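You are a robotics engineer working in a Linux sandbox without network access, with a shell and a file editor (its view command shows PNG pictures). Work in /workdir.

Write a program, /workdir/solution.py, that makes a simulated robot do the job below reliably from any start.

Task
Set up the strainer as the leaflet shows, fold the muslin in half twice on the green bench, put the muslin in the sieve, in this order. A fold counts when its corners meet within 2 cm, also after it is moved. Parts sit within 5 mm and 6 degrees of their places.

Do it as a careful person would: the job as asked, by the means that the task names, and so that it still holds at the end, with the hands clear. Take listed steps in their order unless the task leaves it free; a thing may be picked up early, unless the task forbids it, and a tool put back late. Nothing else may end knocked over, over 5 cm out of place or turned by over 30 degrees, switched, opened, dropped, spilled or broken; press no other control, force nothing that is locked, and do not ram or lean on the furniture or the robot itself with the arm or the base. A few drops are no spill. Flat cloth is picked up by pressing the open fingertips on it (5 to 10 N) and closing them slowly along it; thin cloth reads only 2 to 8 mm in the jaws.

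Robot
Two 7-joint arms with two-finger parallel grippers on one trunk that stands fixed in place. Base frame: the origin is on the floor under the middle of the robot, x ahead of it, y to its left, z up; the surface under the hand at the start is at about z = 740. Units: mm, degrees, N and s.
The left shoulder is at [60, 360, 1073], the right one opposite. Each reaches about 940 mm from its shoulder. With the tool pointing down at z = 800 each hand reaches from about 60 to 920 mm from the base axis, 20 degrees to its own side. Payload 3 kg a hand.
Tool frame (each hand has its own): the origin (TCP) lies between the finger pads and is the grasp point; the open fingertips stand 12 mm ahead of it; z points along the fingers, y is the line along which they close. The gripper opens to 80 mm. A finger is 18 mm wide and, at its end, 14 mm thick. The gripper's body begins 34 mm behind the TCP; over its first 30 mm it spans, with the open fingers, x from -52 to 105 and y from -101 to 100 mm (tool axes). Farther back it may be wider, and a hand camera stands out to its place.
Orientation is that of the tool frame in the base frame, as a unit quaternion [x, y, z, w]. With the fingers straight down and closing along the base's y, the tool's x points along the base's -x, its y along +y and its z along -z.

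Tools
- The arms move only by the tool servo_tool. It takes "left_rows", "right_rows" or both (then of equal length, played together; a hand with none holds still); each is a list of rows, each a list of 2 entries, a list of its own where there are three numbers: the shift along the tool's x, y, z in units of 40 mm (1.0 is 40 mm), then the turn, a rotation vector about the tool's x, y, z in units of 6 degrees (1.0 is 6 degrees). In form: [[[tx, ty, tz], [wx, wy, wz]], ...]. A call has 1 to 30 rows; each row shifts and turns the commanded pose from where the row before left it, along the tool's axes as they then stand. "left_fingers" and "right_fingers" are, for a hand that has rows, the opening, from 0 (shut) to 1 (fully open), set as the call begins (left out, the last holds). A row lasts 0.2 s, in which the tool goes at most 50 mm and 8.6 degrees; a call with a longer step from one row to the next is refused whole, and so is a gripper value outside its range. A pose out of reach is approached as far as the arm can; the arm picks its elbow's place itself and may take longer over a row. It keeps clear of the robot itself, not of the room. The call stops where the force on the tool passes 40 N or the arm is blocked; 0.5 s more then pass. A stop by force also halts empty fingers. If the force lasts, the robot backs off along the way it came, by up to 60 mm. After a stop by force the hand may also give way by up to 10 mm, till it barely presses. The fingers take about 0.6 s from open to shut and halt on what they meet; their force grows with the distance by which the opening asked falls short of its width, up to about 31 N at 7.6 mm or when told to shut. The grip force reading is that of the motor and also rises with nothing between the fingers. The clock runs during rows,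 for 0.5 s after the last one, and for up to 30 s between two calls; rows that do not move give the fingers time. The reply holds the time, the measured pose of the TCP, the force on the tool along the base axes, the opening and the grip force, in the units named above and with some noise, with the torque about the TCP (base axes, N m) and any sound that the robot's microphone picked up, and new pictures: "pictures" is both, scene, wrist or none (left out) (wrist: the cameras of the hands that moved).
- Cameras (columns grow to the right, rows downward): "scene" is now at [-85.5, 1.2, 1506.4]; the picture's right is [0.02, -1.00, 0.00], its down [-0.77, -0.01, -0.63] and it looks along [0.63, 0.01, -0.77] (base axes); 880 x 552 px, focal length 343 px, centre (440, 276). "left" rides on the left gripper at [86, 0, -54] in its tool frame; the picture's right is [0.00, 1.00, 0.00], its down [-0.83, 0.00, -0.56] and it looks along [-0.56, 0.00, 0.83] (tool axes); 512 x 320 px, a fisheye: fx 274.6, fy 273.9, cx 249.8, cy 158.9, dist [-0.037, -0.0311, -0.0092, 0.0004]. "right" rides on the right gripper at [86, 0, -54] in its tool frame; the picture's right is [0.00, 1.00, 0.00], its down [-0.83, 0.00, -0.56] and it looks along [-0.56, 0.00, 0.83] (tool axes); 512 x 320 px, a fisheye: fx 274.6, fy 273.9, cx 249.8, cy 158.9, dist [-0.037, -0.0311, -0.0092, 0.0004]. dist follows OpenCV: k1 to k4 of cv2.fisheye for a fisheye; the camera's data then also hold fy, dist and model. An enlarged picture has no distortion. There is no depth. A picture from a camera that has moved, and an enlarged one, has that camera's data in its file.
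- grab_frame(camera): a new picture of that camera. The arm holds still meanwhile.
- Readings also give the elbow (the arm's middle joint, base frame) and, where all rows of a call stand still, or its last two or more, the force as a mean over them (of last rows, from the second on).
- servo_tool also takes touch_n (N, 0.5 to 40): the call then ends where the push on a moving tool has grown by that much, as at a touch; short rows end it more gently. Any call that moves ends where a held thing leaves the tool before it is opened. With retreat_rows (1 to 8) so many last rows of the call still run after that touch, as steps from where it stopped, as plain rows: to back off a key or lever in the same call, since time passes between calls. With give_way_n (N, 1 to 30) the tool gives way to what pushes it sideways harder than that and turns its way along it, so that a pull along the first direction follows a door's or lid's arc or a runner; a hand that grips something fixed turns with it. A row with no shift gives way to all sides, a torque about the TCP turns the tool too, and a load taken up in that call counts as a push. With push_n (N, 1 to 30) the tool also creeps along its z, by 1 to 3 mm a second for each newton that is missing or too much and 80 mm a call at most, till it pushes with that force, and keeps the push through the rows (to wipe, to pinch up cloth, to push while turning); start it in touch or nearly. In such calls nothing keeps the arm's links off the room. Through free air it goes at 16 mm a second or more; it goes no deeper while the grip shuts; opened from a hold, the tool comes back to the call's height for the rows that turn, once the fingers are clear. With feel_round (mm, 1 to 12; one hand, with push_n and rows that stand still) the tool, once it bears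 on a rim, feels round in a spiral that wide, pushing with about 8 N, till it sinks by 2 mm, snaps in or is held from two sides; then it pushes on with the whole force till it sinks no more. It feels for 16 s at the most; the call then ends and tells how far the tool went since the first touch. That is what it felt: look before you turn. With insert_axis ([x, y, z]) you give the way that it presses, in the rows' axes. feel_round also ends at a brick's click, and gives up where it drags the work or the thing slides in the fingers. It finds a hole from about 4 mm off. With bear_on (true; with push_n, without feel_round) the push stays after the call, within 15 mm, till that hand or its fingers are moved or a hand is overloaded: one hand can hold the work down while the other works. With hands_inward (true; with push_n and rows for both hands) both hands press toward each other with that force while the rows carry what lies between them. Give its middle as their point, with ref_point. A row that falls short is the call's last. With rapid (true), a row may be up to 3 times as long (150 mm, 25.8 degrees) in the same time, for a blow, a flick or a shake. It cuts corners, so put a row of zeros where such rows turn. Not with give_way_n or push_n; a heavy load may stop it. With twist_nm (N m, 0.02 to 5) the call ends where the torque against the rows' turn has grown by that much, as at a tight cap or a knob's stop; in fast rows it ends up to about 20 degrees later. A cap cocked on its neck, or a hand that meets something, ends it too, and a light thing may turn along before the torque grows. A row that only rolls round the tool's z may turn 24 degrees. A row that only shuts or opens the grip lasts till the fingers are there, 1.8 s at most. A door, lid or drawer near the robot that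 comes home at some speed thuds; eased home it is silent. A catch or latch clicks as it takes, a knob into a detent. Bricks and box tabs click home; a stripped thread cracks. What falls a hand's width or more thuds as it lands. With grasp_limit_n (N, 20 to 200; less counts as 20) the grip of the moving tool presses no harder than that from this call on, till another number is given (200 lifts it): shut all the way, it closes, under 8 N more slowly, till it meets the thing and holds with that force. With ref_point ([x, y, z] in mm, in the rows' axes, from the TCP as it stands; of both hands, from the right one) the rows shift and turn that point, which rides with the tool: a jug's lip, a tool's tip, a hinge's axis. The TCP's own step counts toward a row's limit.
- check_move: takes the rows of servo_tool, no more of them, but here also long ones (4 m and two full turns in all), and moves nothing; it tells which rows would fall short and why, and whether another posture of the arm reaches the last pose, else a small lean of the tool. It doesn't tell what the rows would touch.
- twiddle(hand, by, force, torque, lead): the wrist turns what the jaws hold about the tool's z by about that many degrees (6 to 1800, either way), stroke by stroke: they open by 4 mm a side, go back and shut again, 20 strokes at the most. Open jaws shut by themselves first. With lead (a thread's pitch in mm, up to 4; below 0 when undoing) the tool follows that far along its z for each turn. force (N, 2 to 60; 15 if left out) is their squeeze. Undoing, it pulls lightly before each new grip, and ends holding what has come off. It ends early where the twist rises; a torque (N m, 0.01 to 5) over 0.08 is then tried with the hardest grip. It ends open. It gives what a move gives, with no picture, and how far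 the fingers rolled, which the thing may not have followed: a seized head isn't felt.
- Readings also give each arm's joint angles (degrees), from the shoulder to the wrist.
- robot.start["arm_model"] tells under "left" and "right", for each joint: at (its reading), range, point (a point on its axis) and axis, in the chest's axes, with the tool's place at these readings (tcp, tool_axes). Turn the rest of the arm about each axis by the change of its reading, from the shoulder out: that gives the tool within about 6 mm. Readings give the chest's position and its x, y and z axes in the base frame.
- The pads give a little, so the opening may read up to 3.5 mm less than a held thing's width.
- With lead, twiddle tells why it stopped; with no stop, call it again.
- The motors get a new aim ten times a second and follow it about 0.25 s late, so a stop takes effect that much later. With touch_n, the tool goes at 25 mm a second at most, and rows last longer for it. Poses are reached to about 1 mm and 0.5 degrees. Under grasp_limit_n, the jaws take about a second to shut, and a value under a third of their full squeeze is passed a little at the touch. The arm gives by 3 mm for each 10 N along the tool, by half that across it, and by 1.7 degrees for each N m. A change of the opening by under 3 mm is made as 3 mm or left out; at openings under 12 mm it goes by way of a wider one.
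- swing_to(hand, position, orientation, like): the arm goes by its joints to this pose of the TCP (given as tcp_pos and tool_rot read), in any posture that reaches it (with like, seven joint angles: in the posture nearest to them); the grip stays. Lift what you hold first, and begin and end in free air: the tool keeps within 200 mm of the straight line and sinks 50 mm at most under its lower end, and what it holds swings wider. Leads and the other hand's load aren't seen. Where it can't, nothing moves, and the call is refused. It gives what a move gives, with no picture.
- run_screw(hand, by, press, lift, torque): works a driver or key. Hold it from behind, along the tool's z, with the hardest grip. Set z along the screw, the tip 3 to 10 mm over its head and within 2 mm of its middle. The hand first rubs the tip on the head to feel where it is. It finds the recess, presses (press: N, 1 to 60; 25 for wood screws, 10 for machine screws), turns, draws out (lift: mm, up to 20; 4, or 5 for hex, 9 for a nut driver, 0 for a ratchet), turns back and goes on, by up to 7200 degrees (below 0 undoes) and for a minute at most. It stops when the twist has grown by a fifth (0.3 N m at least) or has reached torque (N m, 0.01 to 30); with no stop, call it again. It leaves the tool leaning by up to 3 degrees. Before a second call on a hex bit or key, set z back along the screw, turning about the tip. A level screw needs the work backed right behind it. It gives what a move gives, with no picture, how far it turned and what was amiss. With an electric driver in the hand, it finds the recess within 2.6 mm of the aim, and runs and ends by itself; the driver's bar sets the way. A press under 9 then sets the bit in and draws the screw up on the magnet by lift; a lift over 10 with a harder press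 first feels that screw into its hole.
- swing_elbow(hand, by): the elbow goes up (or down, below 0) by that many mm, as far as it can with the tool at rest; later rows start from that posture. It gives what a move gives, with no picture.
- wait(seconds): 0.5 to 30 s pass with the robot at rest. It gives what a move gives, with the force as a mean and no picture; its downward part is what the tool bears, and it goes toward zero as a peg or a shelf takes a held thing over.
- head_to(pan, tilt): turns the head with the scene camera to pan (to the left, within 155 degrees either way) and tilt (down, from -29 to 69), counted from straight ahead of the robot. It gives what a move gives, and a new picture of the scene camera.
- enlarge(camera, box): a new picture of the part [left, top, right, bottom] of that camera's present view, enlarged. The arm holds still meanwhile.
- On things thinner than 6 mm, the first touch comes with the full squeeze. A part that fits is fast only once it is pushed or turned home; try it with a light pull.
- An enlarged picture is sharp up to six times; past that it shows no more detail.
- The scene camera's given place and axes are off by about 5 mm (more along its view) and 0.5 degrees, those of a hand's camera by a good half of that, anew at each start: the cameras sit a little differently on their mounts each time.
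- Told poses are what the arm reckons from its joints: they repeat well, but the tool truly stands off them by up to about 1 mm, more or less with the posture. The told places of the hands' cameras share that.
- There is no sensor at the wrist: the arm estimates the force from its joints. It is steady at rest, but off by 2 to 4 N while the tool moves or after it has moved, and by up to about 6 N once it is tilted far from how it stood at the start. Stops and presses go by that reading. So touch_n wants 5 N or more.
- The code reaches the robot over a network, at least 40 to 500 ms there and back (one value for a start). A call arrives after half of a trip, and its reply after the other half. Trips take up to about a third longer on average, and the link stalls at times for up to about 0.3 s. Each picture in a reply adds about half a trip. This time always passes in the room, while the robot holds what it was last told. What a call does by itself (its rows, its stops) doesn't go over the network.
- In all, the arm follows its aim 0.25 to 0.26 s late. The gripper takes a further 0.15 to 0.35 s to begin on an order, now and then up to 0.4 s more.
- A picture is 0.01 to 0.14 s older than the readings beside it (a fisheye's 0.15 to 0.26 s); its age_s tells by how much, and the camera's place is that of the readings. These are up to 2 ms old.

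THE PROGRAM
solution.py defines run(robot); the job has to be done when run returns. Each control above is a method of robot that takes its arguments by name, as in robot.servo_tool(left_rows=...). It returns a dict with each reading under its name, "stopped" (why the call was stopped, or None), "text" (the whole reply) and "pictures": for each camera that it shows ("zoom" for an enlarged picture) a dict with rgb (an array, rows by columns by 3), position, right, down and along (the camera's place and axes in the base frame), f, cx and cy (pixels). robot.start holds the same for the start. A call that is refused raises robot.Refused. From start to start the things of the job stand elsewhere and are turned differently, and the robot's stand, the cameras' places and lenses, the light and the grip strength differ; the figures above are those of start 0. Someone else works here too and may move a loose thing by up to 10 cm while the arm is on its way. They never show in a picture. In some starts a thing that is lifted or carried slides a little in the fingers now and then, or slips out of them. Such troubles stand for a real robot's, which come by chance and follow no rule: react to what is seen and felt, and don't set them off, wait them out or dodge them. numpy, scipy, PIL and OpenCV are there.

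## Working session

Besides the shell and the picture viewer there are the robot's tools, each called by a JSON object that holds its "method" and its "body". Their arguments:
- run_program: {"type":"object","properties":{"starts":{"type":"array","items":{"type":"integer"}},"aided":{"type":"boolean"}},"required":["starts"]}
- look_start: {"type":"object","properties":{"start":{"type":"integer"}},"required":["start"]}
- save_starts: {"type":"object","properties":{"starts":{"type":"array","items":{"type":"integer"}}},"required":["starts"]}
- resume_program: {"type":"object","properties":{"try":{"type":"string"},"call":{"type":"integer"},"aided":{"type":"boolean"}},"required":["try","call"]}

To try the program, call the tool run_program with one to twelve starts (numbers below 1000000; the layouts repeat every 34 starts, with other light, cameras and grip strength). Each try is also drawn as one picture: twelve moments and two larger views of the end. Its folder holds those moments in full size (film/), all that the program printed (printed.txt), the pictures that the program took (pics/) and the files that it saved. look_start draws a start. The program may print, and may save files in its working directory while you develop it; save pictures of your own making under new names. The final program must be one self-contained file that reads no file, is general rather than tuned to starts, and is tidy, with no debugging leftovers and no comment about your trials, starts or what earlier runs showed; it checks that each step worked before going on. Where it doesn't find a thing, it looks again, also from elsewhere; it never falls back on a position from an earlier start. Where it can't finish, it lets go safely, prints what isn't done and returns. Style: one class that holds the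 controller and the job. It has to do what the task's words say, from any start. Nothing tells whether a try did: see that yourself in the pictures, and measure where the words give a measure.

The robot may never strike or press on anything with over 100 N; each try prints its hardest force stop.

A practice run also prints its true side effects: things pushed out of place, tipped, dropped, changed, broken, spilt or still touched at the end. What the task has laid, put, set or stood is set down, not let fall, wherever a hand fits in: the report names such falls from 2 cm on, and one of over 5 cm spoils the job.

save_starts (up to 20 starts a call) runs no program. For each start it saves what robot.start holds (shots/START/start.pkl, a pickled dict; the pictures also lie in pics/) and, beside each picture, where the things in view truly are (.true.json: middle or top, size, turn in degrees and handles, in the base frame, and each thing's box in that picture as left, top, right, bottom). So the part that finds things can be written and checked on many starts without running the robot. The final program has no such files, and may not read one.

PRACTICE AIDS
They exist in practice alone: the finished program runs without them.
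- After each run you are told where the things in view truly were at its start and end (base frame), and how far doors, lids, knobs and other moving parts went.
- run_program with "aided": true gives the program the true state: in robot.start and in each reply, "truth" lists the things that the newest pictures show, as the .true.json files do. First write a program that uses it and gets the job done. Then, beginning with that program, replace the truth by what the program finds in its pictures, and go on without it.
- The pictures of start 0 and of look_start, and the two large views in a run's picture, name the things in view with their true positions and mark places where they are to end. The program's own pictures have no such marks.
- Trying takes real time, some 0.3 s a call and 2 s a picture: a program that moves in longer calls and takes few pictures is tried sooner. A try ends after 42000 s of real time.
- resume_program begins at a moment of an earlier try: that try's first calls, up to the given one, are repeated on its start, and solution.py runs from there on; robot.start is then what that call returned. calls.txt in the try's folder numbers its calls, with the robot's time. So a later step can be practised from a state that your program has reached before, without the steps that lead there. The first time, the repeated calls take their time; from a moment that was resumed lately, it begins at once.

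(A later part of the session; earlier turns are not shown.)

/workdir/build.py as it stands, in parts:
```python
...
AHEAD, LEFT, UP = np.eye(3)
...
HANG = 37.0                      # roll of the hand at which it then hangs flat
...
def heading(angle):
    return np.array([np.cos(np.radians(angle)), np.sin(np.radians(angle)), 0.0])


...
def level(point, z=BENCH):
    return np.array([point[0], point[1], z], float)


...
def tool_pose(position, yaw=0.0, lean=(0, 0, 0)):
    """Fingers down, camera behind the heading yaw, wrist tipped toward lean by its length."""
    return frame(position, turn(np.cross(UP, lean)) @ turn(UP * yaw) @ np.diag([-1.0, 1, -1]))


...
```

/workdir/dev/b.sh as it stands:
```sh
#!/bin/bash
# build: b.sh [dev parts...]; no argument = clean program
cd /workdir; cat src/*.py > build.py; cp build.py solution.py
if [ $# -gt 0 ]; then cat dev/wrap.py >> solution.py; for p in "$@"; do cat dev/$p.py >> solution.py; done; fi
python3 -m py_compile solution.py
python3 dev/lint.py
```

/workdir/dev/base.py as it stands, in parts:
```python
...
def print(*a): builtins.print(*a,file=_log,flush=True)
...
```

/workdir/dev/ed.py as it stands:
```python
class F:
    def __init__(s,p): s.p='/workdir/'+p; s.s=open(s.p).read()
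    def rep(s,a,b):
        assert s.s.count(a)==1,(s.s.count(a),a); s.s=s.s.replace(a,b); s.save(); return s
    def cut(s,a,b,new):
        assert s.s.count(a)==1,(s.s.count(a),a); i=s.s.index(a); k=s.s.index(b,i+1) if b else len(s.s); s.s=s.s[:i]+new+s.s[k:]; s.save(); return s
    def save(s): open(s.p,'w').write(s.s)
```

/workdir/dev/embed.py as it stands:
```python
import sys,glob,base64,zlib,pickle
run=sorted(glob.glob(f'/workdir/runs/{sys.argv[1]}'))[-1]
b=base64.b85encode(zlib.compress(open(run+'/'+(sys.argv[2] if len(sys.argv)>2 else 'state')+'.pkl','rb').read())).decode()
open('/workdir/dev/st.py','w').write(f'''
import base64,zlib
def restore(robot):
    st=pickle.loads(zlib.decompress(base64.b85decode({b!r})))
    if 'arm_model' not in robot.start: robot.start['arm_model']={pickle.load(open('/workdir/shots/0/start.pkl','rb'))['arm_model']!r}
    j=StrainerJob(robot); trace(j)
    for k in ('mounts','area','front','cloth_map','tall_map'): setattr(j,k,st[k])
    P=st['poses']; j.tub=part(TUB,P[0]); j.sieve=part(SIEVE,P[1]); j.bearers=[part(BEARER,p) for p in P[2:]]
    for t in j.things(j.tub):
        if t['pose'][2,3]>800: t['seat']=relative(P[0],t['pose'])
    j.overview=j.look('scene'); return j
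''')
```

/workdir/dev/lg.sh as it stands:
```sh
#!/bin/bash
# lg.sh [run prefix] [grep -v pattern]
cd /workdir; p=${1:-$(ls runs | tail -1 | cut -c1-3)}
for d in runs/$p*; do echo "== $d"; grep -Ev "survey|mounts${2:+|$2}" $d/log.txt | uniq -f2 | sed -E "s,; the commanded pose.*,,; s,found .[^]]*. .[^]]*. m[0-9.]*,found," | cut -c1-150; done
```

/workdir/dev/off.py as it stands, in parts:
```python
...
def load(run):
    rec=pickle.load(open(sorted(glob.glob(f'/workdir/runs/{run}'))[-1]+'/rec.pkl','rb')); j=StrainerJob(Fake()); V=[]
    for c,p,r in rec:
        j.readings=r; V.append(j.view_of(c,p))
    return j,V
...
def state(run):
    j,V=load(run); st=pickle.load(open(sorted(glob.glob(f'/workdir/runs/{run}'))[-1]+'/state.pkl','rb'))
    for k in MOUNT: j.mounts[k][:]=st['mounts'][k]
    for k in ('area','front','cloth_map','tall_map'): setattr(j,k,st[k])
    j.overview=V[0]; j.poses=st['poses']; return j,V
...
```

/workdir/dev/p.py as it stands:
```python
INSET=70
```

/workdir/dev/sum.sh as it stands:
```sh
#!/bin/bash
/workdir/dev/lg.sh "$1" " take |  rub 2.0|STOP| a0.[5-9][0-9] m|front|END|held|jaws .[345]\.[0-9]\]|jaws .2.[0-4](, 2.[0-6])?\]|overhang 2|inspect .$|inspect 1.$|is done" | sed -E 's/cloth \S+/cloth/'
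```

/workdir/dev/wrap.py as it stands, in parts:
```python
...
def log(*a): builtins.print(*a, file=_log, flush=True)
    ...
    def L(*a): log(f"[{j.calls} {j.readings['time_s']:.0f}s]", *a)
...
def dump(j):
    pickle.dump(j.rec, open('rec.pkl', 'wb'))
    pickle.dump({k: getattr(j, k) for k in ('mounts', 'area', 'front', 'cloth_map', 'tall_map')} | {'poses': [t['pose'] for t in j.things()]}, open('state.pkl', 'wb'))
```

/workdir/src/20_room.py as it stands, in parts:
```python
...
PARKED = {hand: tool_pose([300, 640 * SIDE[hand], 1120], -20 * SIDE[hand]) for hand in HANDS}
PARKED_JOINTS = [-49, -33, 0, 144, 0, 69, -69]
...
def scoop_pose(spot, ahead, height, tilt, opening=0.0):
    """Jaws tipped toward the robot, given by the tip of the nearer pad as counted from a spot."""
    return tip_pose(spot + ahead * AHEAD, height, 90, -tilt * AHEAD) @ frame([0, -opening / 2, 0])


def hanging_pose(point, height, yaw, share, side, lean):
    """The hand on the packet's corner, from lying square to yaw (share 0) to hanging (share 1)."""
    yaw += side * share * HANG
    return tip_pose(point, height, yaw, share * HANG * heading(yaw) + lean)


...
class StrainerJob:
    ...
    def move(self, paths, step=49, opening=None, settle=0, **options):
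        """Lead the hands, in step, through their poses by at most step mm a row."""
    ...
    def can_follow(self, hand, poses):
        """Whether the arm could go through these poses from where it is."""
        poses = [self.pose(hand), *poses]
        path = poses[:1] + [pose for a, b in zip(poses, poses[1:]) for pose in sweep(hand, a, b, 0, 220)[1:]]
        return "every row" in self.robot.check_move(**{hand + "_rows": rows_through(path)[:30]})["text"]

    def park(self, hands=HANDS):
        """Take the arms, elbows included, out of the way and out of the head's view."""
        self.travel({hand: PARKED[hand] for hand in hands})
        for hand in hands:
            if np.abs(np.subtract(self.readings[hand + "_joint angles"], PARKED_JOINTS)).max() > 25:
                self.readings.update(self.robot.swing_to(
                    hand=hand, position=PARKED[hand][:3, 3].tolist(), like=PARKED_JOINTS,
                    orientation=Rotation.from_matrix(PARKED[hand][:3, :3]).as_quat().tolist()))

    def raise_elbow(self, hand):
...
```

{"method": "run_program", "body": {"starts": [223,227,228,229,230,231], "aided": true}}

```text
start 223: the program ran to its end; ended at 507 s after 240 calls; force stops 0; side effects: none; picture: runs/091_start223/film.png
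truly, at the start (base frame, mm): straining tub middle [581.0, -319.0, 777.0], turned 30.0 degrees; wooden bearer middle [409.0, 352.0, 759.0], turned -81.0 degrees; wooden bearer middle [377.0, 51.0, 759.0], turned -87.0 degrees; wooden bearer middle [348.0, -301.0, 759.0], turned -88.0 degrees; sieve middle [629.0, 408.0, 758.0], turned 91.0 degrees; muslin middle [567.0, 53.0, 750.0], its own corners [[417.0, 148.0, 741.0], [474.0, -87.0, 741.0], [684.0, -44.0, 741.0], [659.0, 202.0, 741.0]], 57% lying open; green bench top [670.0, 50.0, 740.0], turned -90.0 degrees; sieve top [629.0, 408.0, 744.0], turned 91.0 degrees; leaflet middle [891.0, 126.0, 873.0], turned -86.0 degrees
truly, at the end (base frame, mm): straining tub middle [579.0, -319.0, 777.0], turned 30.0 degrees; wooden bearer middle [579.0, -318.0, 814.0], turned -150.0 degrees; wooden bearer middle [617.0, -384.0, 814.0], turned -150.0 degrees; wooden bearer middle [542.0, -254.0, 814.0], turned -150.0 degrees; sieve middle [579.0, -319.0, 841.0], turned 30.0 degrees; muslin middle [571.0, -343.0, 831.0], its own corners [[526.0, -435.0, 830.0], [530.0, -437.0, 829.0], [528.0, -437.0, 828.0], [526.0, -436.0, 828.0]], 27% lying open; green bench top [670.0, 50.0, 740.0], turned -90.0 degrees; sieve top [579.0, -319.0, 827.0], turned 30.0 degrees

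start 227: the program ran to its end; ended at 439 s after 252 calls; force stops 0; side effects: none; picture: runs/091_start227/film.png
truly, at the start (base frame, mm): straining tub middle [598.0, -321.0, 777.0], turned -133.0 degrees; wooden bearer middle [439.0, 260.0, 759.0], turned -85.0 degrees; wooden bearer middle [363.0, -4.0, 759.0], turned -98.0 degrees; wooden bearer middle [392.0, -303.0, 759.0], turned -85.0 degrees; sieve middle [644.0, 392.0, 758.0], turned -151.0 degrees; muslin middle [567.0, 3.0, 750.0], its own corners [[417.0, 98.0, 741.0], [474.0, -137.0, 741.0], [684.0, -93.0, 741.0], [659.0, 152.0, 741.0]], 57% lying open; green bench top [670.0, 0.0, 740.0], turned -90.0 degrees; sieve top [644.0, 392.0, 744.0], turned -151.0 degrees
truly, at the end (base frame, mm): straining tub middle [598.0, -322.0, 777.0], turned -133.0 degrees; wooden bearer middle [598.0, -322.0, 814.0], turned -133.0 degrees; wooden bearer middle [652.0, -374.0, 814.0], turned -133.0 degrees; wooden bearer middle [545.0, -270.0, 814.0], turned -133.0 degrees; sieve middle [598.0, -322.0, 841.0], turned 137.0 degrees; muslin middle [352.0, 36.0, 742.0], its own corners [[280.0, -25.0, 715.0], [282.0, -29.0, 716.0], [283.0, -29.0, 710.0], [286.0, -29.0, 708.0]], 26% lying open; green bench top [670.0, 0.0, 740.0], turned -90.0 degrees; sieve top [598.0, -322.0, 827.0], turned -133.0 degrees

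start 228: the program ran to its end; ended at 496 s after 215 calls; force stops 0; side effects: none; picture: runs/091_start228/film.png
truly, at the start (base frame, mm): straining tub middle [708.0, -406.0, 777.0], turned -86.0 degrees; wooden bearer middle [479.0, 229.0, 759.0], turned -91.0 degrees; wooden bearer middle [479.0, -110.0, 759.0], turned 89.0 degrees; wooden bearer middle [490.0, -412.0, 759.0], turned -102.0 degrees; sieve middle [668.0, 233.0, 758.0], turned 25.0 degrees; muslin middle [667.0, -97.0, 750.0], its own corners [[517.0, -2.0, 741.0], [574.0, -236.0, 741.0], [784.0, -193.0, 741.0], [759.0, 52.0, 741.0]], 57% lying open; green bench top [770.0, -100.0, 740.0], turned -90.0 degrees; sieve top [668.0, 233.0, 744.0], turned 25.0 degrees
truly, at the end (base frame, mm): straining tub middle [706.0, -409.0, 777.0], turned -86.0 degrees; wooden bearer middle [631.0, -415.0, 814.0], turned -86.0 degrees; wooden bearer middle [782.0, -402.0, 814.0], turned 94.0 degrees; wooden bearer middle [706.0, -409.0, 814.0], turned -86.0 degrees; sieve middle [708.0, -411.0, 841.0], turned 4.0 degrees; muslin middle [730.0, -417.0, 831.0], its own corners [[812.0, -483.0, 828.0], [810.0, -486.0, 828.0], [810.0, -486.0, 829.0], [808.0, -484.0, 830.0]], 27% lying open; green bench top [770.0, -100.0, 740.0], turned -90.0 degrees; sieve top [708.0, -411.0, 827.0], turned -86.0 degrees

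start 229: the program ran to its end; ended at 684 s after 336 calls; force stops 0; side effects: none; picture: runs/091_start229/film.png
truly, at the start (base frame, mm): straining tub middle [542.0, -351.0, 777.0], turned 166.0 degrees; wooden bearer middle [310.0, 322.0, 759.0], turned -89.0 degrees; wooden bearer middle [316.0, -5.0, 759.0], turned -99.0 degrees; wooden bearer middle [329.0, -376.0, 759.0], turned -83.0 degrees; sieve middle [570.0, 354.0, 758.0], turned -76.0 degrees; muslin middle [530.0, -12.0, 741.0], its own corners [[343.0, 101.0, 771.0], [413.0, -206.0, 741.0], [725.0, -124.0, 741.0], [636.0, 185.0, 741.0]], 100% lying open; green bench top [620.0, 0.0, 740.0], turned -90.0 degrees; sieve top [570.0, 354.0, 744.0], turned -76.0 degrees; leaflet middle [850.0, 62.0, 873.0], turned -87.0 degrees
truly, at the end (base frame, mm): straining tub middle [543.0, -351.0, 777.0], turned 166.0 degrees; wooden bearer middle [543.0, -350.0, 814.0], turned 166.0 degrees; wooden bearer middle [524.0, -423.0, 814.0], turned 166.0 degrees; wooden bearer middle [561.0, -277.0, 814.0], turned -14.0 degrees; sieve middle [544.0, -352.0, 841.0], turned 166.0 degrees; muslin middle [524.0, 26.0, 740.0], its own corners [[302.0, 106.0, 741.0], [441.0, -186.0, 741.0], [735.0, -52.0, 741.0], [596.0, 236.0, 741.0]], 100% lying open; green bench top [620.0, 0.0, 740.0], turned -90.0 degrees; sieve top [544.0, -352.0, 827.0], turned 166.0 degrees

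start 230: the program ran to its end; ended at 531 s after 278 calls; force stops 1, the hardest at 40 N; side effects: none; picture: runs/091_start230/film.png
truly, at the start (base frame, mm): straining tub middle [731.0, -451.0, 777.0], turned 94.0 degrees; wooden bearer middle [499.0, 218.0, 759.0], turned -85.0 degrees; wooden bearer middle [479.0, -177.0, 759.0], turned -94.0 degrees; wooden bearer middle [503.0, -528.0, 759.0], turned -66.0 degrees; sieve middle [684.0, 187.0, 758.0], turned -95.0 degrees; muslin middle [667.0, -97.0, 750.0], its own corners [[517.0, -2.0, 741.0], [574.0, -237.0, 741.0], [784.0, -194.0, 741.0], [759.0, 52.0, 741.0]], 57% lying open; green bench top [770.0, -100.0, 740.0], turned -90.0 degrees; sieve top [684.0, 187.0, 744.0], turned -95.0 degrees
truly, at the end (base frame, mm): straining tub middle [730.0, -452.0, 777.0], turned 93.0 degrees; wooden bearer middle [655.0, -457.0, 814.0], turned -87.0 degrees; wooden bearer middle [804.0, -448.0, 814.0], turned -87.0 degrees; wooden bearer middle [730.0, -453.0, 814.0], turned 93.0 degrees; sieve middle [730.0, -452.0, 841.0], turned -87.0 degrees; muslin middle [748.0, -437.0, 831.0], its own corners [[829.0, -374.0, 830.0], [827.0, -370.0, 829.0], [829.0, -370.0, 828.0], [829.0, -373.0, 828.0]], 27% lying open; green bench top [770.0, -100.0, 740.0], turned -90.0 degrees; sieve top [730.0, -452.0, 827.0], turned 93.0 degrees

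start 231: the program ran to its end; ended at 436 s after 238 calls; force stops 0; side effects: none; picture: runs/091_start231/film.png
truly, at the start (base frame, mm): straining tub middle [618.0, -315.0, 777.0], turned -85.0 degrees; wooden bearer middle [360.0, 401.0, 759.0], turned -80.0 degrees; wooden bearer middle [375.0, 72.0, 759.0], turned 87.0 degrees; wooden bearer middle [448.0, -366.0, 759.0], turned -89.0 degrees; sieve middle [589.0, 417.0, 758.0], turned 179.0 degrees; muslin middle [567.0, 3.0, 750.0], its own corners [[417.0, 98.0, 741.0], [474.0, -137.0, 741.0], [684.0, -93.0, 741.0], [659.0, 152.0, 741.0]], 57% lying open; green bench top [670.0, 0.0, 740.0], turned -90.0 degrees; sieve top [589.0, 417.0, 744.0], turned 179.0 degrees; leaflet middle [875.0, -21.0, 873.0], turned -88.0 degrees
truly, at the end (base frame, mm): straining tub middle [617.0, -315.0, 777.0], turned -85.0 degrees; wooden bearer middle [618.0, -315.0, 814.0], turned -85.0 degrees; wooden bearer middle [692.0, -310.0, 814.0], turned 95.0 degrees; wooden bearer middle [543.0, -321.0, 814.0], turned -85.0 degrees; sieve middle [617.0, -316.0, 841.0], turned 95.0 degrees; muslin middle [598.0, -300.0, 831.0], its own corners [[533.0, -226.0, 831.0], [532.0, -224.0, 830.0], [530.0, -222.0, 829.0], [533.0, -223.0, 828.0]], 27% lying open; green bench top [670.0, 0.0, 740.0], turned -90.0 degrees; sieve top [617.0, -316.0, 827.0], turned -85.0 degrees
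```

```bash
cd /workdir && dev/sum.sh
```

```text
== runs/091_start223
[99 178s] PRINT Setback: the sieve is not where it was seen
[102 184s] hunt [629. 409. 740.]
[108 199s]   found [ 542.2 -253.2  813.8] [-150.4   -0.    -0. ] m0.96
[167 319s] EXTRA right hand out of reach, approached as far as the arm can row 1
[181 357s] cloth a0.49 m13 s7 T [[288,41,-10],[289,38,-6],[607,38,3],[605,40,1]]
[200 406s] cloth a0.24 m14 s12 T [[609,35,3],[613,38,2],[611,37,2],[609,39,1]]
[212 432s] cloth a0.26 m5 s7 T [[281,-23,-5],[283,-28,-4],[283,-27,-5],[285,-25,-5]]
== runs/091_start227
[144 253s] EXTRA right hand out of reach, approached as far as the arm can row 1
[171 316s] cloth a0.48 m14 s10 T [[288,44,-8],[289,43,-7],[607,43,4],[607,45,1]]
[189 355s] cloth a0.24 m15 s12 T [[612,48,4],[614,49,3],[612,43,2],[611,44,1]]
[201 380s] cloth a0.26 m6 s6 T [[287,-32,1],[288,-35,0],[282,-32,-3],[285,-31,-6]]
[214 402s] EXTRA right hand out of reach, approached as far as the arm can row 4 (row 4: joint 3, 5, 6 at its end (1 is at the shoulder); short by 9.0
[214 404s] PRINT Setback: an arm fell short of its goal
[216 406s] EXTRA right hand out of reach, approached as far as the arm can row 2 (row 2: joint 3, 5, 6 at its end (1 is at the shoulder); short by 9.0
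[217 407s] EXTRA right hand out of reach, approached as far as the arm can row 1 (row 1: joint 3, 5, 6 at its end (1 is at the shoulder); short by 13.
[217 408s] PRINT Setback: an arm fell short of its goal
[218 408s] EXTRA right hand out of reach, approached as far as the arm can row 1 (row 1: joint 3, 5, 6 at its end (1 is at the shoulder); short by 9.0
[219 409s] EXTRA right hand out of reach, approached as far as the arm can row 1 (row 1: joint 5, 6 at its end (1 is at the shoulder); short by 8.0 mm
[219 410s] PRINT Setback: an arm fell short of its goal
[220 410s] EXTRA right hand out of reach, approached as far as the arm can row 1 (row 1: joint 5, 6 at its end (1 is at the shoulder); short by 10.0 m
[221 410s] EXTRA right hand out of reach, approached as far as the arm can row 1 (row 1: joint 5, 6 at its end (1 is at the shoulder); short by 8.0 mm
[221 411s] PRINT Setback: an arm fell short of its goal
[222 411s] EXTRA right hand out of reach, approached as far as the arm can row 1 (row 1: joint 5, 6 at its end (1 is at the shoulder); short by 10.0 m
[223 412s] EXTRA right hand out of reach, approached as far as the arm can row 1 (row 1: joint 5, 6 at its end (1 is at the shoulder); short by 8.0 mm
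[223 413s] PRINT Setback: an arm fell short of its goal
[224 413s] EXTRA right hand out of reach, approached as far as the arm can row 1 (row 1: joint 5, 6 at its end (1 is at the shoulder); short by 10.0 m
[225 414s] EXTRA right hand out of reach, approached as far as the arm can row 1 (row 1: joint 5, 6 at its end (1 is at the shoulder); short by 8.0 mm
[225 415s] PRINT Setback: an arm fell short of its goal
[226 415s] EXTRA right hand out of reach, approached as far as the arm can row 1 (row 1: joint 5, 6 at its end (1 is at the shoulder); short by 11.0 m
[227 416s] EXTRA right hand out of reach, approached as far as the arm can row 1 (row 1: joint 5, 6 at its end (1 is at the shoulder); short by 7.0 mm
[227 416s] PRINT Setback: an arm fell short of its goal
[228 416s] EXTRA right hand out of reach, approached as far as the arm can row 1 (row 1: joint 5, 6 at its end (1 is at the shoulder); short by 11.0 m
[229 417s] EXTRA right hand out of reach, approached as far as the arm can row 1 (row 1: joint 5, 6 at its end (1 is at the shoulder); short by 7.0 mm
[229 418s] PRINT Setback: an arm fell short of its goal
[230 418s] EXTRA right hand out of reach, approached as far as the arm can row 1 (row 1: joint 5, 6 at its end (1 is at the shoulder); short by 11.0 m
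[231 419s] EXTRA right hand out of reach, approached as far as the arm can row 1 (row 1: joint 5, 6 at its end (1 is at the shoulder); short by 7.0 mm
[231 420s] PRINT Setback: an arm fell short of its goal
[232 420s] EXTRA right hand out of reach, approached as far as the arm can row 1 (row 1: joint 5, 6 at its end (1 is at the shoulder); short by 11.0 m
[233 421s] EXTRA right hand out of reach, approached as far as the arm can row 1 (row 1: joint 5, 6 at its end (1 is at the shoulder); short by 7.0 mm
[233 422s] PRINT Setback: an arm fell short of its goal
[234 422s] EXTRA right hand out of reach, approached as far as the arm can row 1 (row 1: joint 5, 6 at its end (1 is at the shoulder); short by 11.0 m
[235 422s] EXTRA right hand out of reach, approached as far as the arm can row 1 (row 1: joint 5, 6 at its end (1 is at the shoulder); short by 7.0 mm
[235 423s] PRINT Setback: an arm fell short of its goal
[236 423s] EXTRA right hand out of reach, approached as far as the arm can row 1 (row 1: joint 5, 6 at its end (1 is at the shoulder); short by 11.0 m
[237 424s] EXTRA right hand out of reach, approached as far as the arm can row 1 (row 1: joint 5, 6 at its end (1 is at the shoulder); short by 6.0 mm
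[237 425s] PRINT Setback: an arm fell short of its goal
[238 425s] EXTRA right hand out of reach, approached as far as the arm can row 1 (row 1: joint 5, 6 at its end (1 is at the shoulder); short by 6.0 mm
[238 426s] PRINT Setback: an arm fell short of its goal
[239 426s] EXTRA right hand out of reach, approached as far as the arm can row 1 (row 1: joint 5, 6 at its end (1 is at the shoulder); short by 6.0 mm
[239 427s] PRINT Setback: an arm fell short of its goal
[240 427s] EXTRA right hand out of reach, approached as far as the arm can row 1 (row 1: joint 5, 6 at its end (1 is at the shoulder); short by 6.0 mm
[240 428s] PRINT Setback: an arm fell short of its goal
[241 428s] EXTRA right hand out of reach, approached as far as the arm can row 1 (row 1: joint 5, 6 at its end (1 is at the shoulder); short by 6.0 mm
[241 429s] PRINT Setback: an arm fell short of its goal
[242 429s] EXTRA right hand out of reach, approached as far as the arm can row 1 (row 1: joint 5, 6 at its end (1 is at the shoulder); short by 6.0 mm
[242 430s] PRINT Setback: an arm fell short of its goal
[243 430s] EXTRA right hand out of reach, approached as far as the arm can row 1 (row 1: joint 5, 6 at its end (1 is at the shoulder); short by 6.0 mm
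[243 430s] PRINT Setback: an arm fell short of its goal
[244 430s] EXTRA right hand out of reach, approached as far as the arm can row 2 (row 2: joint 5, 6 at its end (1 is at the shoulder); short by 35.0 m
[244 432s] PRINT Setback: an arm fell short of its goal
[245 432s] EXTRA right hand out of reach, approached as far as the arm can row 2 (row 2: joint 5, 6 at its end (1 is at the shoulder); short by 35.0 m
[245 433s] PRINT Setback: an arm fell short of its goal
[246 433s] EXTRA right hand out of reach, approached as far as the arm can row 2 (row 2: joint 5, 6 at its end (1 is at the shoulder); short by 35.0 m
[246 434s] PRINT Setback: an arm fell short of its goal
[247 434s] EXTRA right hand out of reach, approached as far as the arm can row 2 (row 2: joint 5, 6 at its end (1 is at the shoulder); short by 35.0 m
[247 435s] PRINT Setback: an arm fell short of its goal
[248 435s] EXTRA right hand out of reach, approached as far as the arm can row 2 (row 2: joint 5, 6 at its end (1 is at the shoulder); short by 35.0 m
[248 436s] PRINT Setback: an arm fell short of its goal
[249 436s] EXTRA right hand out of reach, approached as far as the arm can row 2 (row 2: joint 5, 6 at its end (1 is at the shoulder); short by 35.0 m
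[249 437s] PRINT Setback: an arm fell short of its goal
[250 437s] EXTRA right hand out of reach, approached as far as the arm can row 1 (row 1: joint 5, 6 at its end (1 is at the shoulder); short by 4.0 mm
[250 438s] PRINT Setback: an arm fell short of its goal
[251 438s] EXTRA right hand out of reach, approached as far as the arm can row 1 (row 1: joint 5, 6 at its end (1 is at the shoulder); short by 5.0 mm
[251 439s] PRINT Not done: fold the muslin twice and put it in the sieve; see the muslin lie folded in the sieve
== runs/091_start228
[149 314s]   jaws [2.4, 2.7]
[158 342s] cloth a0.47 m19 s9 T [[389,-39,-8],[390,-44,-7],[706,-42,3],[706,-40,1]]
[177 393s] cloth a0.24 m14 s8 T [[712,-38,3],[715,-38,2],[714,-43,2],[713,-42,1]]
[188 421s] cloth a0.26 m8 s7 T [[386,-119,-3],[386,-122,-4],[382,-122,-6],[383,-121,-7]]
== runs/091_start229
[152 304s] PRINT Setback: there is no room for a hand at the muslin
[335 683s] PRINT Not done: fold the muslin twice and put it in the sieve; see the muslin lie folded in the sieve
== runs/091_start230
[166 290s]   jaws [2.4, 3.9]
[166 290s] PRINT Setback: the muslin is not in the jaws as it should be
[211 384s] cloth a0.48 m17 s7 T [[388,-41,-10],[389,-43,-7],[705,-45,4],[705,-42,1]]
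[230 428s] cloth a0.24 m15 s11 T [[707,-46,3],[711,-45,3],[711,-46,2],[709,-44,1]]
[234 439s] PRINT Setback: stopped in row 9 (left hand): the force on the tool passed its limit at 40 N (the readings are from after the stop)
[238 445s] cloth a0.24 m13 s10 T [[668,-93,3],[672,-92,3],[672,-93,2],[671,-91,1]]
[249 467s] cloth a0.25 m7 s8 T [[384,-116,-4],[385,-119,-4],[384,-120,-5],[386,-119,-6]]
== runs/091_start231
[165 262s] EXTRA right hand out of reach, approached as far as the arm can row 1
[178 296s] cloth a0.48 m14 s8 T [[288,6,-8],[291,3,-6],[609,5,4],[607,7,1]]
[197 338s] cloth a0.24 m13 s12 T [[610,7,4],[611,6,3],[611,2,2],[609,4,1]]
[209 366s] cloth a0.26 m6 s6 T [[288,-58,0],[287,-60,-1],[284,-60,-3],[286,-58,-4]]
```

```bash
cd /workdir && sed -i 's/| uniq -f2 |/| uniq -f2 | awk "NR<25" |/' dev/lg.sh; cat > /tmp/a.py <<'E'
import pickle,glob,numpy as np,os
for d in sorted(glob.glob('/workdir/runs/0[7-9]*')):
    if not os.path.exists(d+'/rec.pkl'): continue
    rec=pickle.load(open(d+'/rec.pkl','rb')); st=pickle.load(open(d+'/state.pkl','rb'))
    if not rec or rec[0][2]['time_s']>15 or not st['front']: continue
    o=[]
    for c,p,r in rec:
        if c=='right' and abs(r['right_tcp_pos'][0]-st['front']-32)<3 and abs(r['right_tcp_pos'][2]-804)<3: o.append(f"y{r['right_tcp_pos'][1]:.0f} "+' '.join(f'{a:.0f}' for a in r['right_joint angles']))
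    print(d[-3:],round(st['front']),' | '.join(o[:2]))
E
python3 /tmp/a.py | sort -k2; grep -B3 -m1 "fell short" runs/091_start227/log.txt | cut -c1-260; grep -m8 -E "cloth|take" runs/091_start229/log.txt | cut -c1-120
```

```text
229 260 
178 260 y-65 -77 -15 138 162 18 2 -45 | y-173 -48 -25 115 166 92 13 -111
219 260 y-68 -76 -14 138 163 17 2 -44 | y-150 -81 -9 133 174 14 -6 -51
220 310 y-2 -82 -23 143 148 27 10 -53 | y-86 -92 -15 145 160 20 2 -55
176 310 y-46 -87 -19 144 154 21 6 -52 | y-138 -75 -19 133 159 70 6 -100
240 310 y-54 -89 -18 145 155 20 5 -52 | y-146 -100 -11 140 167 -8 -3 -41
222 310 y-58 -90 -17 145 156 19 5 -52 | y-133 -101 -11 144 166 -1 -3 -46
206 310 y-60 -90 -17 145 156 17 4 -50 | y-159 -102 -10 140 168 -8 -4 -44
226 310 y-65 -91 -16 146 157 19 4 -52 | y-165 -103 -10 139 169 -10 -5 -43
170 310 y-90 -92 -15 145 160 18 1 -54 | y-215 -63 -27 116 163 95 16 -127
223 310 y15 -81 -25 142 145 28 12 -52 | y-48 -89 -18 145 155 20 5 -52
227 310 y21 -79 -26 141 144 29 13 -53 | y-54 -62 -30 126 150 64 16 -85
231 311 y-20 -84 -21 143 150 25 9 -52 | y-80 -93 -15 145 159 14 2 -50
175 311 y-65 6 17 32 151 -67 16 11 | y-193 -102 -10 133 172 -13 -7 -44
173 360 y-20 -2 27 41 140 -65 26 7 | y-127 -15 19 40 151 -73 16 4
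241 360 y-25 -2 26 41 140 -66 25 7 | y-115 -16 20 42 150 -74 18 5
208 360 y-3 -1 29 43 137 -66 28 8 | y-79 -11 23 42 146 -72 21 7
174 360 y-5 -1 28 42 137 -65 27 8 | y-90 -11 22 42 148 -71 19 6
179 360 y-60 -5 23 40 144 -67 22 5 | y-138 -16 18 40 152 -72 15 2
183 360 y-60 -9 24 43 144 -70 23 7 | y-143 -18 18 40 152 -75 16 3
182 360 y-64 -8 23 42 145 -70 21 7 | y-133 -17 18 41 152 -75 16 4
177 360 y-67 -7 23 41 145 -68 21 6 | y-155 -19 17 40 153 -76 14 3
215 360 y-68 -8 23 42 145 -69 21 6 | y-144 -22 19 44 152 -76 17 4
171 410 
171 410 y-64 -4 25 36 139 -62 22 -4 | y-177 -11 17 27 150 -65 11 -12
228 410 y-66 -3 25 34 140 -62 21 -4 | y-142 -10 20 31 147 -65 14 -9
230 410 y-66 -4 25 35 139 -63 21 -3 | y-141 -10 20 31 147 -66 15 -8
221 410 y-67 -4 25 35 139 -62 21 -4 | y-150 -10 19 30 148 -65 14 -9
214 410 y-67 -5 26 36 139 -63 22 -4 | y-139 -8 20 29 147 -64 14 -8
218 410 y-69 -3 25 34 140 -61 21 -4 | y-140 -8 20 30 147 -63 14 -10
190 460 
191 460 y-140 -6 23 26 140 -57 16 -18 | y-225 -5 18 15 147 -50 8 -32
224 461 y-144 -7 23 26 140 -56 15 -19 | y-231 -7 18 16 147 -50 8 -34
[201 380s]   overhang 28
[213 402s]   jaws [4.4]
[214 402s] EXTRA right hand out of reach, approached as far as the arm can row 4 (row 4: joint 3, 5, 6 at its end (1 is at the shoulder); short by 9.0 mm and 7.0 degrees)
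[214 404s] PRINT Setback: an arm fell short of its goal
[15 31s] take r bearer 316 -4 759 g -62 0 
[46 88s] take r bearer 310 322 759 g -62 0 
[75 145s] take l bearer 329 -375 759 g -130 0 [ 317. -306.]
[94 184s] take l bearer 317 -306 759 g -62 0 
[119 233s] take l sieve 570 354 740 g 0 0 
[152 304s] cloth [[325,100],[414,-206],[722,-123],[632,183]] a0.98 m6 s11 T [[325,103,1],[413,-206,1],[725,-124,1],[636,
[155 308s] cloth [[325,100],[414,-206],[722,-123],[632,183]] a0.98 m6 s11 T [[325,103,1],[413,-206,1],[725,-124,1],[636,
[165 331s] cloth [[302,104],[440,-186],[732,-52],[593,234]] a0.98 m6 s10 T [[302,106,1],[441,-185,1],[735,-52,1],[596,23
```

```bash
cd /workdir && cat > /tmp/e.py <<'E'
exec(open('/workdir/dev/ed.py').read())
F('src/20_room.py').rep('''                self.readings.update(self.robot.swing_to(
                    hand=hand, position=PARKED[hand][:3, 3].tolist(), like=PARKED_JOINTS,
                    orientation=Rotation.from_matrix(PARKED[hand][:3, :3]).as_quat().tolist()))
''','''                self.swing(hand, PARKED[hand], PARKED_JOINTS)
''').rep('''    def park(self''','''    def swing(self, hand, goal, posture):
        self.readings.update(self.robot.swing_to(
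            hand=hand, position=goal[:3, 3].tolist(), like=posture,
            orientation=Rotation.from_matrix(goal[:3, :3]).as_quat().tolist()))

    def park(self''')
E
python3 /tmp/e.py; cat > dev/x3.py <<'E'
def run(robot):
    j=restore(robot); self=j
    J=lambda: '('+' '.join(f'{a:.0f}' for a in j.readings['right_joint angles'][:6])+')'
    try:
      for E,y in CASES:
       try:
        j.park(); spot=level((E,y+54)); o=[]
        lift = [hanging_pose(spot + ahead * heading(HANG), height, 90, roll, 1, lean * AHEAD) for ahead, height, roll, lean
                in ((15, 40, 0.3, -10), (60, 110, 0.6, 0), (100, 180, 0.85, 0), (110, 245, 0.85, 0))]
        beside=spot-54*LEFT
        j.swing('right',tool_pose((500,y+60,1050),90),LIKE)
        j.move({'right':[tool_pose((500,y+60,850),90),scoop_pose(beside,-6,45,10,80)]}); o.append(J())
        ok=[]
        for tilt in (45,41,37,35,33,31,29,27):
            dip = min(80 * np.sin(np.radians(tilt)) - 10, 35)
            under = [scoop_pose(point, -6, height, tilt, 80) for point, height in ((beside, 20), (beside, -dip), (spot, -dip))]
            raised, shut = scoop_pose(spot, -3, 0, tilt, 80), scoop_pose(spot, -1, 7, tilt - 3)
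            if self.can_follow("right", [*under, raised, shut, *lift]): break
        o.append(tilt)
        self.move({"right": under}, step=12); o.append(J())
        self.move({"right": [raised,shut]}, step=6); o.append(J())
        self.move({"right": lift}, step=15); o.append(J())
       except RuntimeError as e:
        o+=[e,J()]; j.swing('right',tool_pose((450,0,1050),90),LIKE)
       j.L(E,y,*o)
    except Exception: log(*[l for l in traceback.format_exc().splitlines() if "^" not in l][-3:])
    finally: dump(j)
E
echo "LIKE=[10,10,15,135,-10,45,0]; CASES=[(260,20),(260,-65),(260,-120),(260,-175),(260,-220)]" > dev/p.py; python3 dev/embed.py 090_start219; dev/b.sh st p x3
```

```text
(no output)
```

{"method": "resume_program", "body": {"try": "090_start219", "call": 240}}

```text
start 219: the program ran to its end; ended at 583 s after 67 calls; force stops 0; side effects: none; picture: runs/092_start219/film.png
truly, at the start (base frame, mm): straining tub middle [671.0, -527.0, 777.0], turned -173.0 degrees; wooden bearer middle [359.0, 232.0, 759.0], turned 73.0 degrees; wooden bearer middle [317.0, -89.0, 759.0], turned -85.0 degrees; wooden bearer middle [412.0, -539.0, 759.0], turned 56.0 degrees; sieve middle [624.0, 290.0, 758.0], turned -140.0 degrees; muslin middle [517.0, -147.0, 750.0], its own corners [[367.0, -52.0, 741.0], [424.0, -287.0, 741.0], [634.0, -243.0, 741.0], [609.0, 2.0, 741.0]], 57% lying open; green bench top [620.0, -150.0, 740.0], turned -90.0 degrees; sieve top [624.0, 290.0, 744.0], turned -140.0 degrees
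truly, at the end (base frame, mm): straining tub middle [670.0, -526.0, 777.0], turned -173.0 degrees; wooden bearer middle [661.0, -452.0, 814.0], turned 7.0 degrees; wooden bearer middle [678.0, -600.0, 814.0], turned -173.0 degrees; wooden bearer middle [669.0, -526.0, 814.0], turned 7.0 degrees; sieve middle [672.0, -527.0, 841.0], turned 97.0 degrees; muslin middle [695.0, -524.0, 831.0], its own corners [[777.0, -593.0, 828.0], [771.0, -597.0, 828.0], [770.0, -596.0, 829.0], [765.0, -593.0, 830.0]], 27% lying open; green bench top [620.0, -150.0, 740.0], turned -90.0 degrees; sieve top [672.0, -527.0, 827.0], turned -173.0 degrees
```

```bash
cd /workdir && cut -c1-200 runs/$(ls runs | tail -1)/log.txt
```

```text
[13 480s] 260 20 (27 19 26 145 -56 20) 29 (46 33 19 132 -90 35) (45 29 22 135 -84 34) (36 26 38 100 -38 86)
[27 504s] 260 -65 (17 12 26 157 -66 12) 29 (31 29 27 144 -104 36) (31 24 29 147 -98 33) (20 13 47 118 -35 78)
[40 527s] 260 -120 (103 11 -52 170 -4 -3) 29 (115 42 -40 162 10 -20) (121 36 -42 165 11 -15) (122 1 -61 130 -28 69)
[54 555s] 260 -175 (14 6 11 166 -91 5) 29 (29 21 18 156 -123 32) (29 16 20 160 -118 28) (28 -8 29 139 -27 66)
[67 583s] 260 -220 (-0 5 16 166 -107 4) 31 (12 21 28 162 -131 38) (12 15 31 165 -127 33) (21 -17 33 147 -23 61)
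```

```bash
cd /workdir && cat > /tmp/e.py <<'E'
exec(open('/workdir/dev/ed.py').read())
F('dev/x3.py').rep('''    try:
      for''','''    cm=robot.check_move; last=['']
    def check(**k):
        r=cm(**k)
        if 'every row' not in r['text']: last[0]=r['text'][:170]
        return r
    j.robot.check_move=check
    try:
      for''').rep("j.L(E,y,*o)","j.L(E,y,*o); log('      ',last[0]); last[0]=''").rep("LIKE)\n        j.move","LIKE); o.append(J())\n        j.move")
E
python3 /tmp/e.py; echo "LIKE=[10,10,15,135,-10,45,0]; CASES=[(260,-120),(260,-150),(310,20),(310,-60),(310,-140),(310,-215),(360,-140)]" > dev/p.py; dev/b.sh st p x3
```

```text
(no output)
```

{"method": "resume_program", "body": {"try": "090_start219", "call": 240}}

```text
start 219: the program ran to its end; ended at 616 s after 61 calls; force stops 4, the hardest at 130 N; side effects: none; picture: runs/093_start219/film.png
truly, at the start (base frame, mm): straining tub middle [671.0, -527.0, 777.0], turned -173.0 degrees; wooden bearer middle [359.0, 232.0, 759.0], turned 73.0 degrees; wooden bearer middle [317.0, -89.0, 759.0], turned -85.0 degrees; wooden bearer middle [412.0, -539.0, 759.0], turned 56.0 degrees; sieve middle [624.0, 290.0, 758.0], turned -140.0 degrees; muslin middle [517.0, -147.0, 750.0], its own corners [[367.0, -52.0, 741.0], [424.0, -287.0, 741.0], [634.0, -243.0, 741.0], [609.0, 2.0, 741.0]], 57% lying open; green bench top [620.0, -150.0, 740.0], turned -90.0 degrees; sieve top [624.0, 290.0, 744.0], turned -140.0 degrees
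truly, at the end (base frame, mm): straining tub middle [670.0, -526.0, 777.0], turned -173.0 degrees; wooden bearer middle [661.0, -452.0, 814.0], turned 7.0 degrees; wooden bearer middle [678.0, -600.0, 814.0], turned -173.0 degrees; wooden bearer middle [669.0, -526.0, 814.0], turned 7.0 degrees; sieve middle [672.0, -527.0, 841.0], turned 97.0 degrees; muslin middle [695.0, -524.0, 831.0], its own corners [[777.0, -593.0, 828.0], [771.0, -597.0, 828.0], [770.0, -596.0, 829.0], [765.0, -593.0, 830.0]], 27% lying open; green bench top [620.0, -150.0, 740.0], turned -90.0 degrees; sieve top [672.0, -527.0, 827.0], turned -173.0 degrees
```

```bash
cd /workdir && cut -c1-200 runs/$(ls runs | tail -1)/log.txt
```

```text
[6 479s] 260 -120 (60 -2 -26 123 -1 58) (101 11 -50 170 -3 -4) 31 (118 44 -40 161 13 -19) (123 37 -42 165 14 -16) (126 0 -64 130 -28 69)
       right hand would fall short: row 2, 3, 5 (row 2: the arm would meet the robot's body; short by 8.0 mm and 0.0 degrees; another posture of the arm reaches the last pose)
[13 509s] 260 -150 (62 -5 -30 126 -3 58) (102 10 -57 174 -10 -6) 29 (53 22 -2 152 -118 24) (54 17 -1 156 -113 23) (48 -4 12 135 -29 68)
       right hand would fall short: row 3 (row 3: the arm would meet the robot's body; short by 46.0 mm and 0.0 degrees; another posture of the arm reaches the last pose)
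[18 523s] STOP stopped in row 9 (right hand): the force on the tool passed its limit at 48 N (the readings are from after the stop); th
[19 530s] 310 20 (3 19 47 103 -16 64) (24 22 25 141 -53 20) 45 stopped in row 9 (right hand): the force on the tool passed its limit at 48 N (the readings are from after the stop); the commanded pose 
       
[24 542s] STOP stopped in row 9 (right hand): the force on the tool passed its limit at 46 N (the readings are from after the stop); th
[25 549s] 310 -60 (-16 8 57 116 -8 60) (13 16 26 151 -63 15) 45 stopped in row 9 (right hand): the force on the tool passed its limit at 46 N (the readings are from after the stop); the commanded pose
       
[30 562s] STOP stopped in row 9 (right hand): the force on the tool passed its limit at 54 N (the readings are from after the stop); th
[31 571s] 310 -140 (53 -3 -20 126 -2 58) (80 11 -39 167 -7 -2) 45 stopped in row 9 (right hand): the force on the tool passed its limit at 54 N (the readings are from after the stop); the commanded po
       
[36 585s] STOP stopped in row 6 (right hand): the arm was blocked (arm near the robot's body); the commanded pose is now the measured o
[37 594s] 310 -215 (60 -11 -34 132 -8 57) (67 7 -33 174 9 -8) 45 stopped in row 6 (right hand): the arm was blocked (arm near the robot's body); the commanded pose is now the measured one (74 26 -17 1
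       
[42 608s] STOP stopped in row 8 (right hand): the force on the tool passed its limit at 130 N (the readings are from after the stop); t
[43 616s] 360 -140 (54 -3 -21 126 -1 58) (64 14 -26 160 4 0) 45 stopped in row 8 (right hand): the force on the tool passed its limit at 130 N (the readings are from after the stop); the commanded pos
       
```

```bash
cd /workdir && cat > /tmp/e.py <<'E'
exec(open('/workdir/dev/ed.py').read())
F('dev/x3.py').rep("tool_pose((500,y+60,1050),90),LIKE)","tool_pose((520,100,980),90),LIKE)").rep("[tool_pose((500,y+60,850),90),scoop","[tool_pose((500,y+100,820),90),scoop").rep('self.move({"right": under}, step=12)','assert not self.move({"right": under}, step=12, touch_n=15)')
E
python3 /tmp/e.py; echo "LIKE=[35,25,15,100,-10,60,0]; CASES=[(260,-120),(260,-150),(260,-190)]" > dev/p.py; dev/b.sh st p x3
```

```text
(no output)
```

{"method": "resume_program", "body": {"try": "090_start219", "call": 240}}

```text
start 219: the program ran to its end; ended at 536 s after 40 calls; force stops 0; side effects: none; picture: runs/094_start219/film.png
truly, at the start (base frame, mm): straining tub middle [671.0, -527.0, 777.0], turned -173.0 degrees; wooden bearer middle [359.0, 232.0, 759.0], turned 73.0 degrees; wooden bearer middle [317.0, -89.0, 759.0], turned -85.0 degrees; wooden bearer middle [412.0, -539.0, 759.0], turned 56.0 degrees; sieve middle [624.0, 290.0, 758.0], turned -140.0 degrees; muslin middle [517.0, -147.0, 750.0], its own corners [[367.0, -52.0, 741.0], [424.0, -287.0, 741.0], [634.0, -243.0, 741.0], [609.0, 2.0, 741.0]], 57% lying open; green bench top [620.0, -150.0, 740.0], turned -90.0 degrees; sieve top [624.0, 290.0, 744.0], turned -140.0 degrees
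truly, at the end (base frame, mm): straining tub middle [670.0, -526.0, 777.0], turned -173.0 degrees; wooden bearer middle [661.0, -452.0, 814.0], turned 7.0 degrees; wooden bearer middle [678.0, -600.0, 814.0], turned -173.0 degrees; wooden bearer middle [669.0, -526.0, 814.0], turned 7.0 degrees; sieve middle [672.0, -527.0, 841.0], turned 97.0 degrees; muslin middle [695.0, -524.0, 831.0], its own corners [[777.0, -593.0, 828.0], [771.0, -597.0, 828.0], [770.0, -596.0, 829.0], [765.0, -593.0, 830.0]], 27% lying open; green bench top [620.0, -150.0, 740.0], turned -90.0 degrees; sieve top [672.0, -527.0, 827.0], turned -173.0 degrees
```

```bash
cd /workdir && cut -c1-150 runs/$(ls runs | tail -1)/log.txt; echo "LIKE=[35,25,15,100,-10,60,0]; CASES=[(310,20),(310,-60),(310,-140),(310,-190)]" > dev/p.py; python3 dev/embed.py 090_start220; dev/b.sh st p x3
```

```text
[6 482s] 260 -120 (7 30 45 100 -24 60) (16 8 19 162 -77 8) 29 (28 25 24 150 -112 34) (28 20 27 154 -107 31) (19 1 42 130 -29 70)
       right hand would fall short: row 3 (row 3: the arm would meet the robot's body; short by 43.0 mm and 0.0 degrees; another posture of the arm re
[12 508s] 260 -150 (7 30 43 101 -23 59) (14 7 15 164 -83 6) 29 (22 24 26 154 -118 35) (23 19 29 157 -113 31) (18 -5 42 135 -27 67)
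       right hand would fall short: row 3 (row 3: the arm would meet the robot's body; short by 43.0 mm and 0.0 degrees; another posture of the arm re
[19 536s] 260 -190 (7 30 45 100 -24 60) (6 5 14 166 -96 4) 29 (17 22 27 158 -125 35) (17 17 29 162 -120 30) (20 -12 37 142 -24 63)
       right hand would fall short: row 3, 5 (row 3: the arm would meet the robot's body; short by 46.0 mm and 0.0 degrees; another posture of the arm
```

{"method": "resume_program", "body": {"try": "090_start220", "call": 245}}

```text
start 220: the program ran to its end; ended at 612 s after 29 calls; force stops 0; side effects: none; picture: runs/095_start220/film.png
truly, at the start (base frame, mm): straining tub middle [567.0, -339.0, 777.0], turned -53.0 degrees; wooden bearer middle [409.0, 399.0, 759.0], turned 109.0 degrees; wooden bearer middle [365.0, 7.0, 759.0], turned -98.0 degrees; wooden bearer middle [351.0, -391.0, 759.0], turned -91.0 degrees; sieve middle [674.0, 382.0, 758.0], turned -118.0 degrees; muslin middle [567.0, 3.0, 750.0], its own corners [[417.0, 98.0, 741.0], [474.0, -137.0, 741.0], [684.0, -93.0, 741.0], [659.0, 152.0, 741.0]], 57% lying open; green bench top [670.0, 0.0, 740.0], turned -90.0 degrees; sieve top [674.0, 382.0, 744.0], turned -118.0 degrees; leaflet middle [880.0, -14.0, 873.0], turned -86.0 degrees
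truly, at the end (base frame, mm): straining tub middle [567.0, -339.0, 777.0], turned -53.0 degrees; wooden bearer middle [508.0, -384.0, 814.0], turned 127.0 degrees; wooden bearer middle [567.0, -339.0, 814.0], turned 127.0 degrees; wooden bearer middle [627.0, -293.0, 814.0], turned 127.0 degrees; sieve middle [567.0, -339.0, 841.0], turned -53.0 degrees; muslin middle [556.0, -356.0, 831.0], its own corners [[530.0, -455.0, 831.0], [538.0, -458.0, 830.0], [535.0, -461.0, 829.0], [533.0, -459.0, 828.0]], 28% lying open; green bench top [670.0, 0.0, 740.0], turned -90.0 degrees; sieve top [567.0, -339.0, 827.0], turned -53.0 degrees
```

```bash
cd /workdir && cut -c1-150 runs/$(ls runs | tail -1)/log.txt
```

```text
[6 530s] 310 20 (6 30 44 100 -24 60) (21 22 28 140 -55 21) 45 (47 36 19 130 -101 50) (47 32 21 132 -98 48) (33 29 38 95 -41 86)
       
[13 559s] 310 -60 (7 30 45 100 -24 60) (17 16 22 151 -62 13) 45 (40 31 21 142 -111 50) (39 27 23 144 -107 47) (24 16 40 113 -37 77)
       
[19 585s] 310 -140 (7 30 44 100 -24 59) (12 10 15 159 -73 7) 45 (30 27 24 152 -121 52) (29 22 26 155 -118 47) (17 2 39 129 -32 68)
       
[25 612s] 310 -190 (7 30 44 101 -23 59) (7 8 11 162 -82 5) 45 (21 25 26 158 -129 54) (20 20 29 161 -126 49) (14 -6 37 137 -29 62)
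       
```

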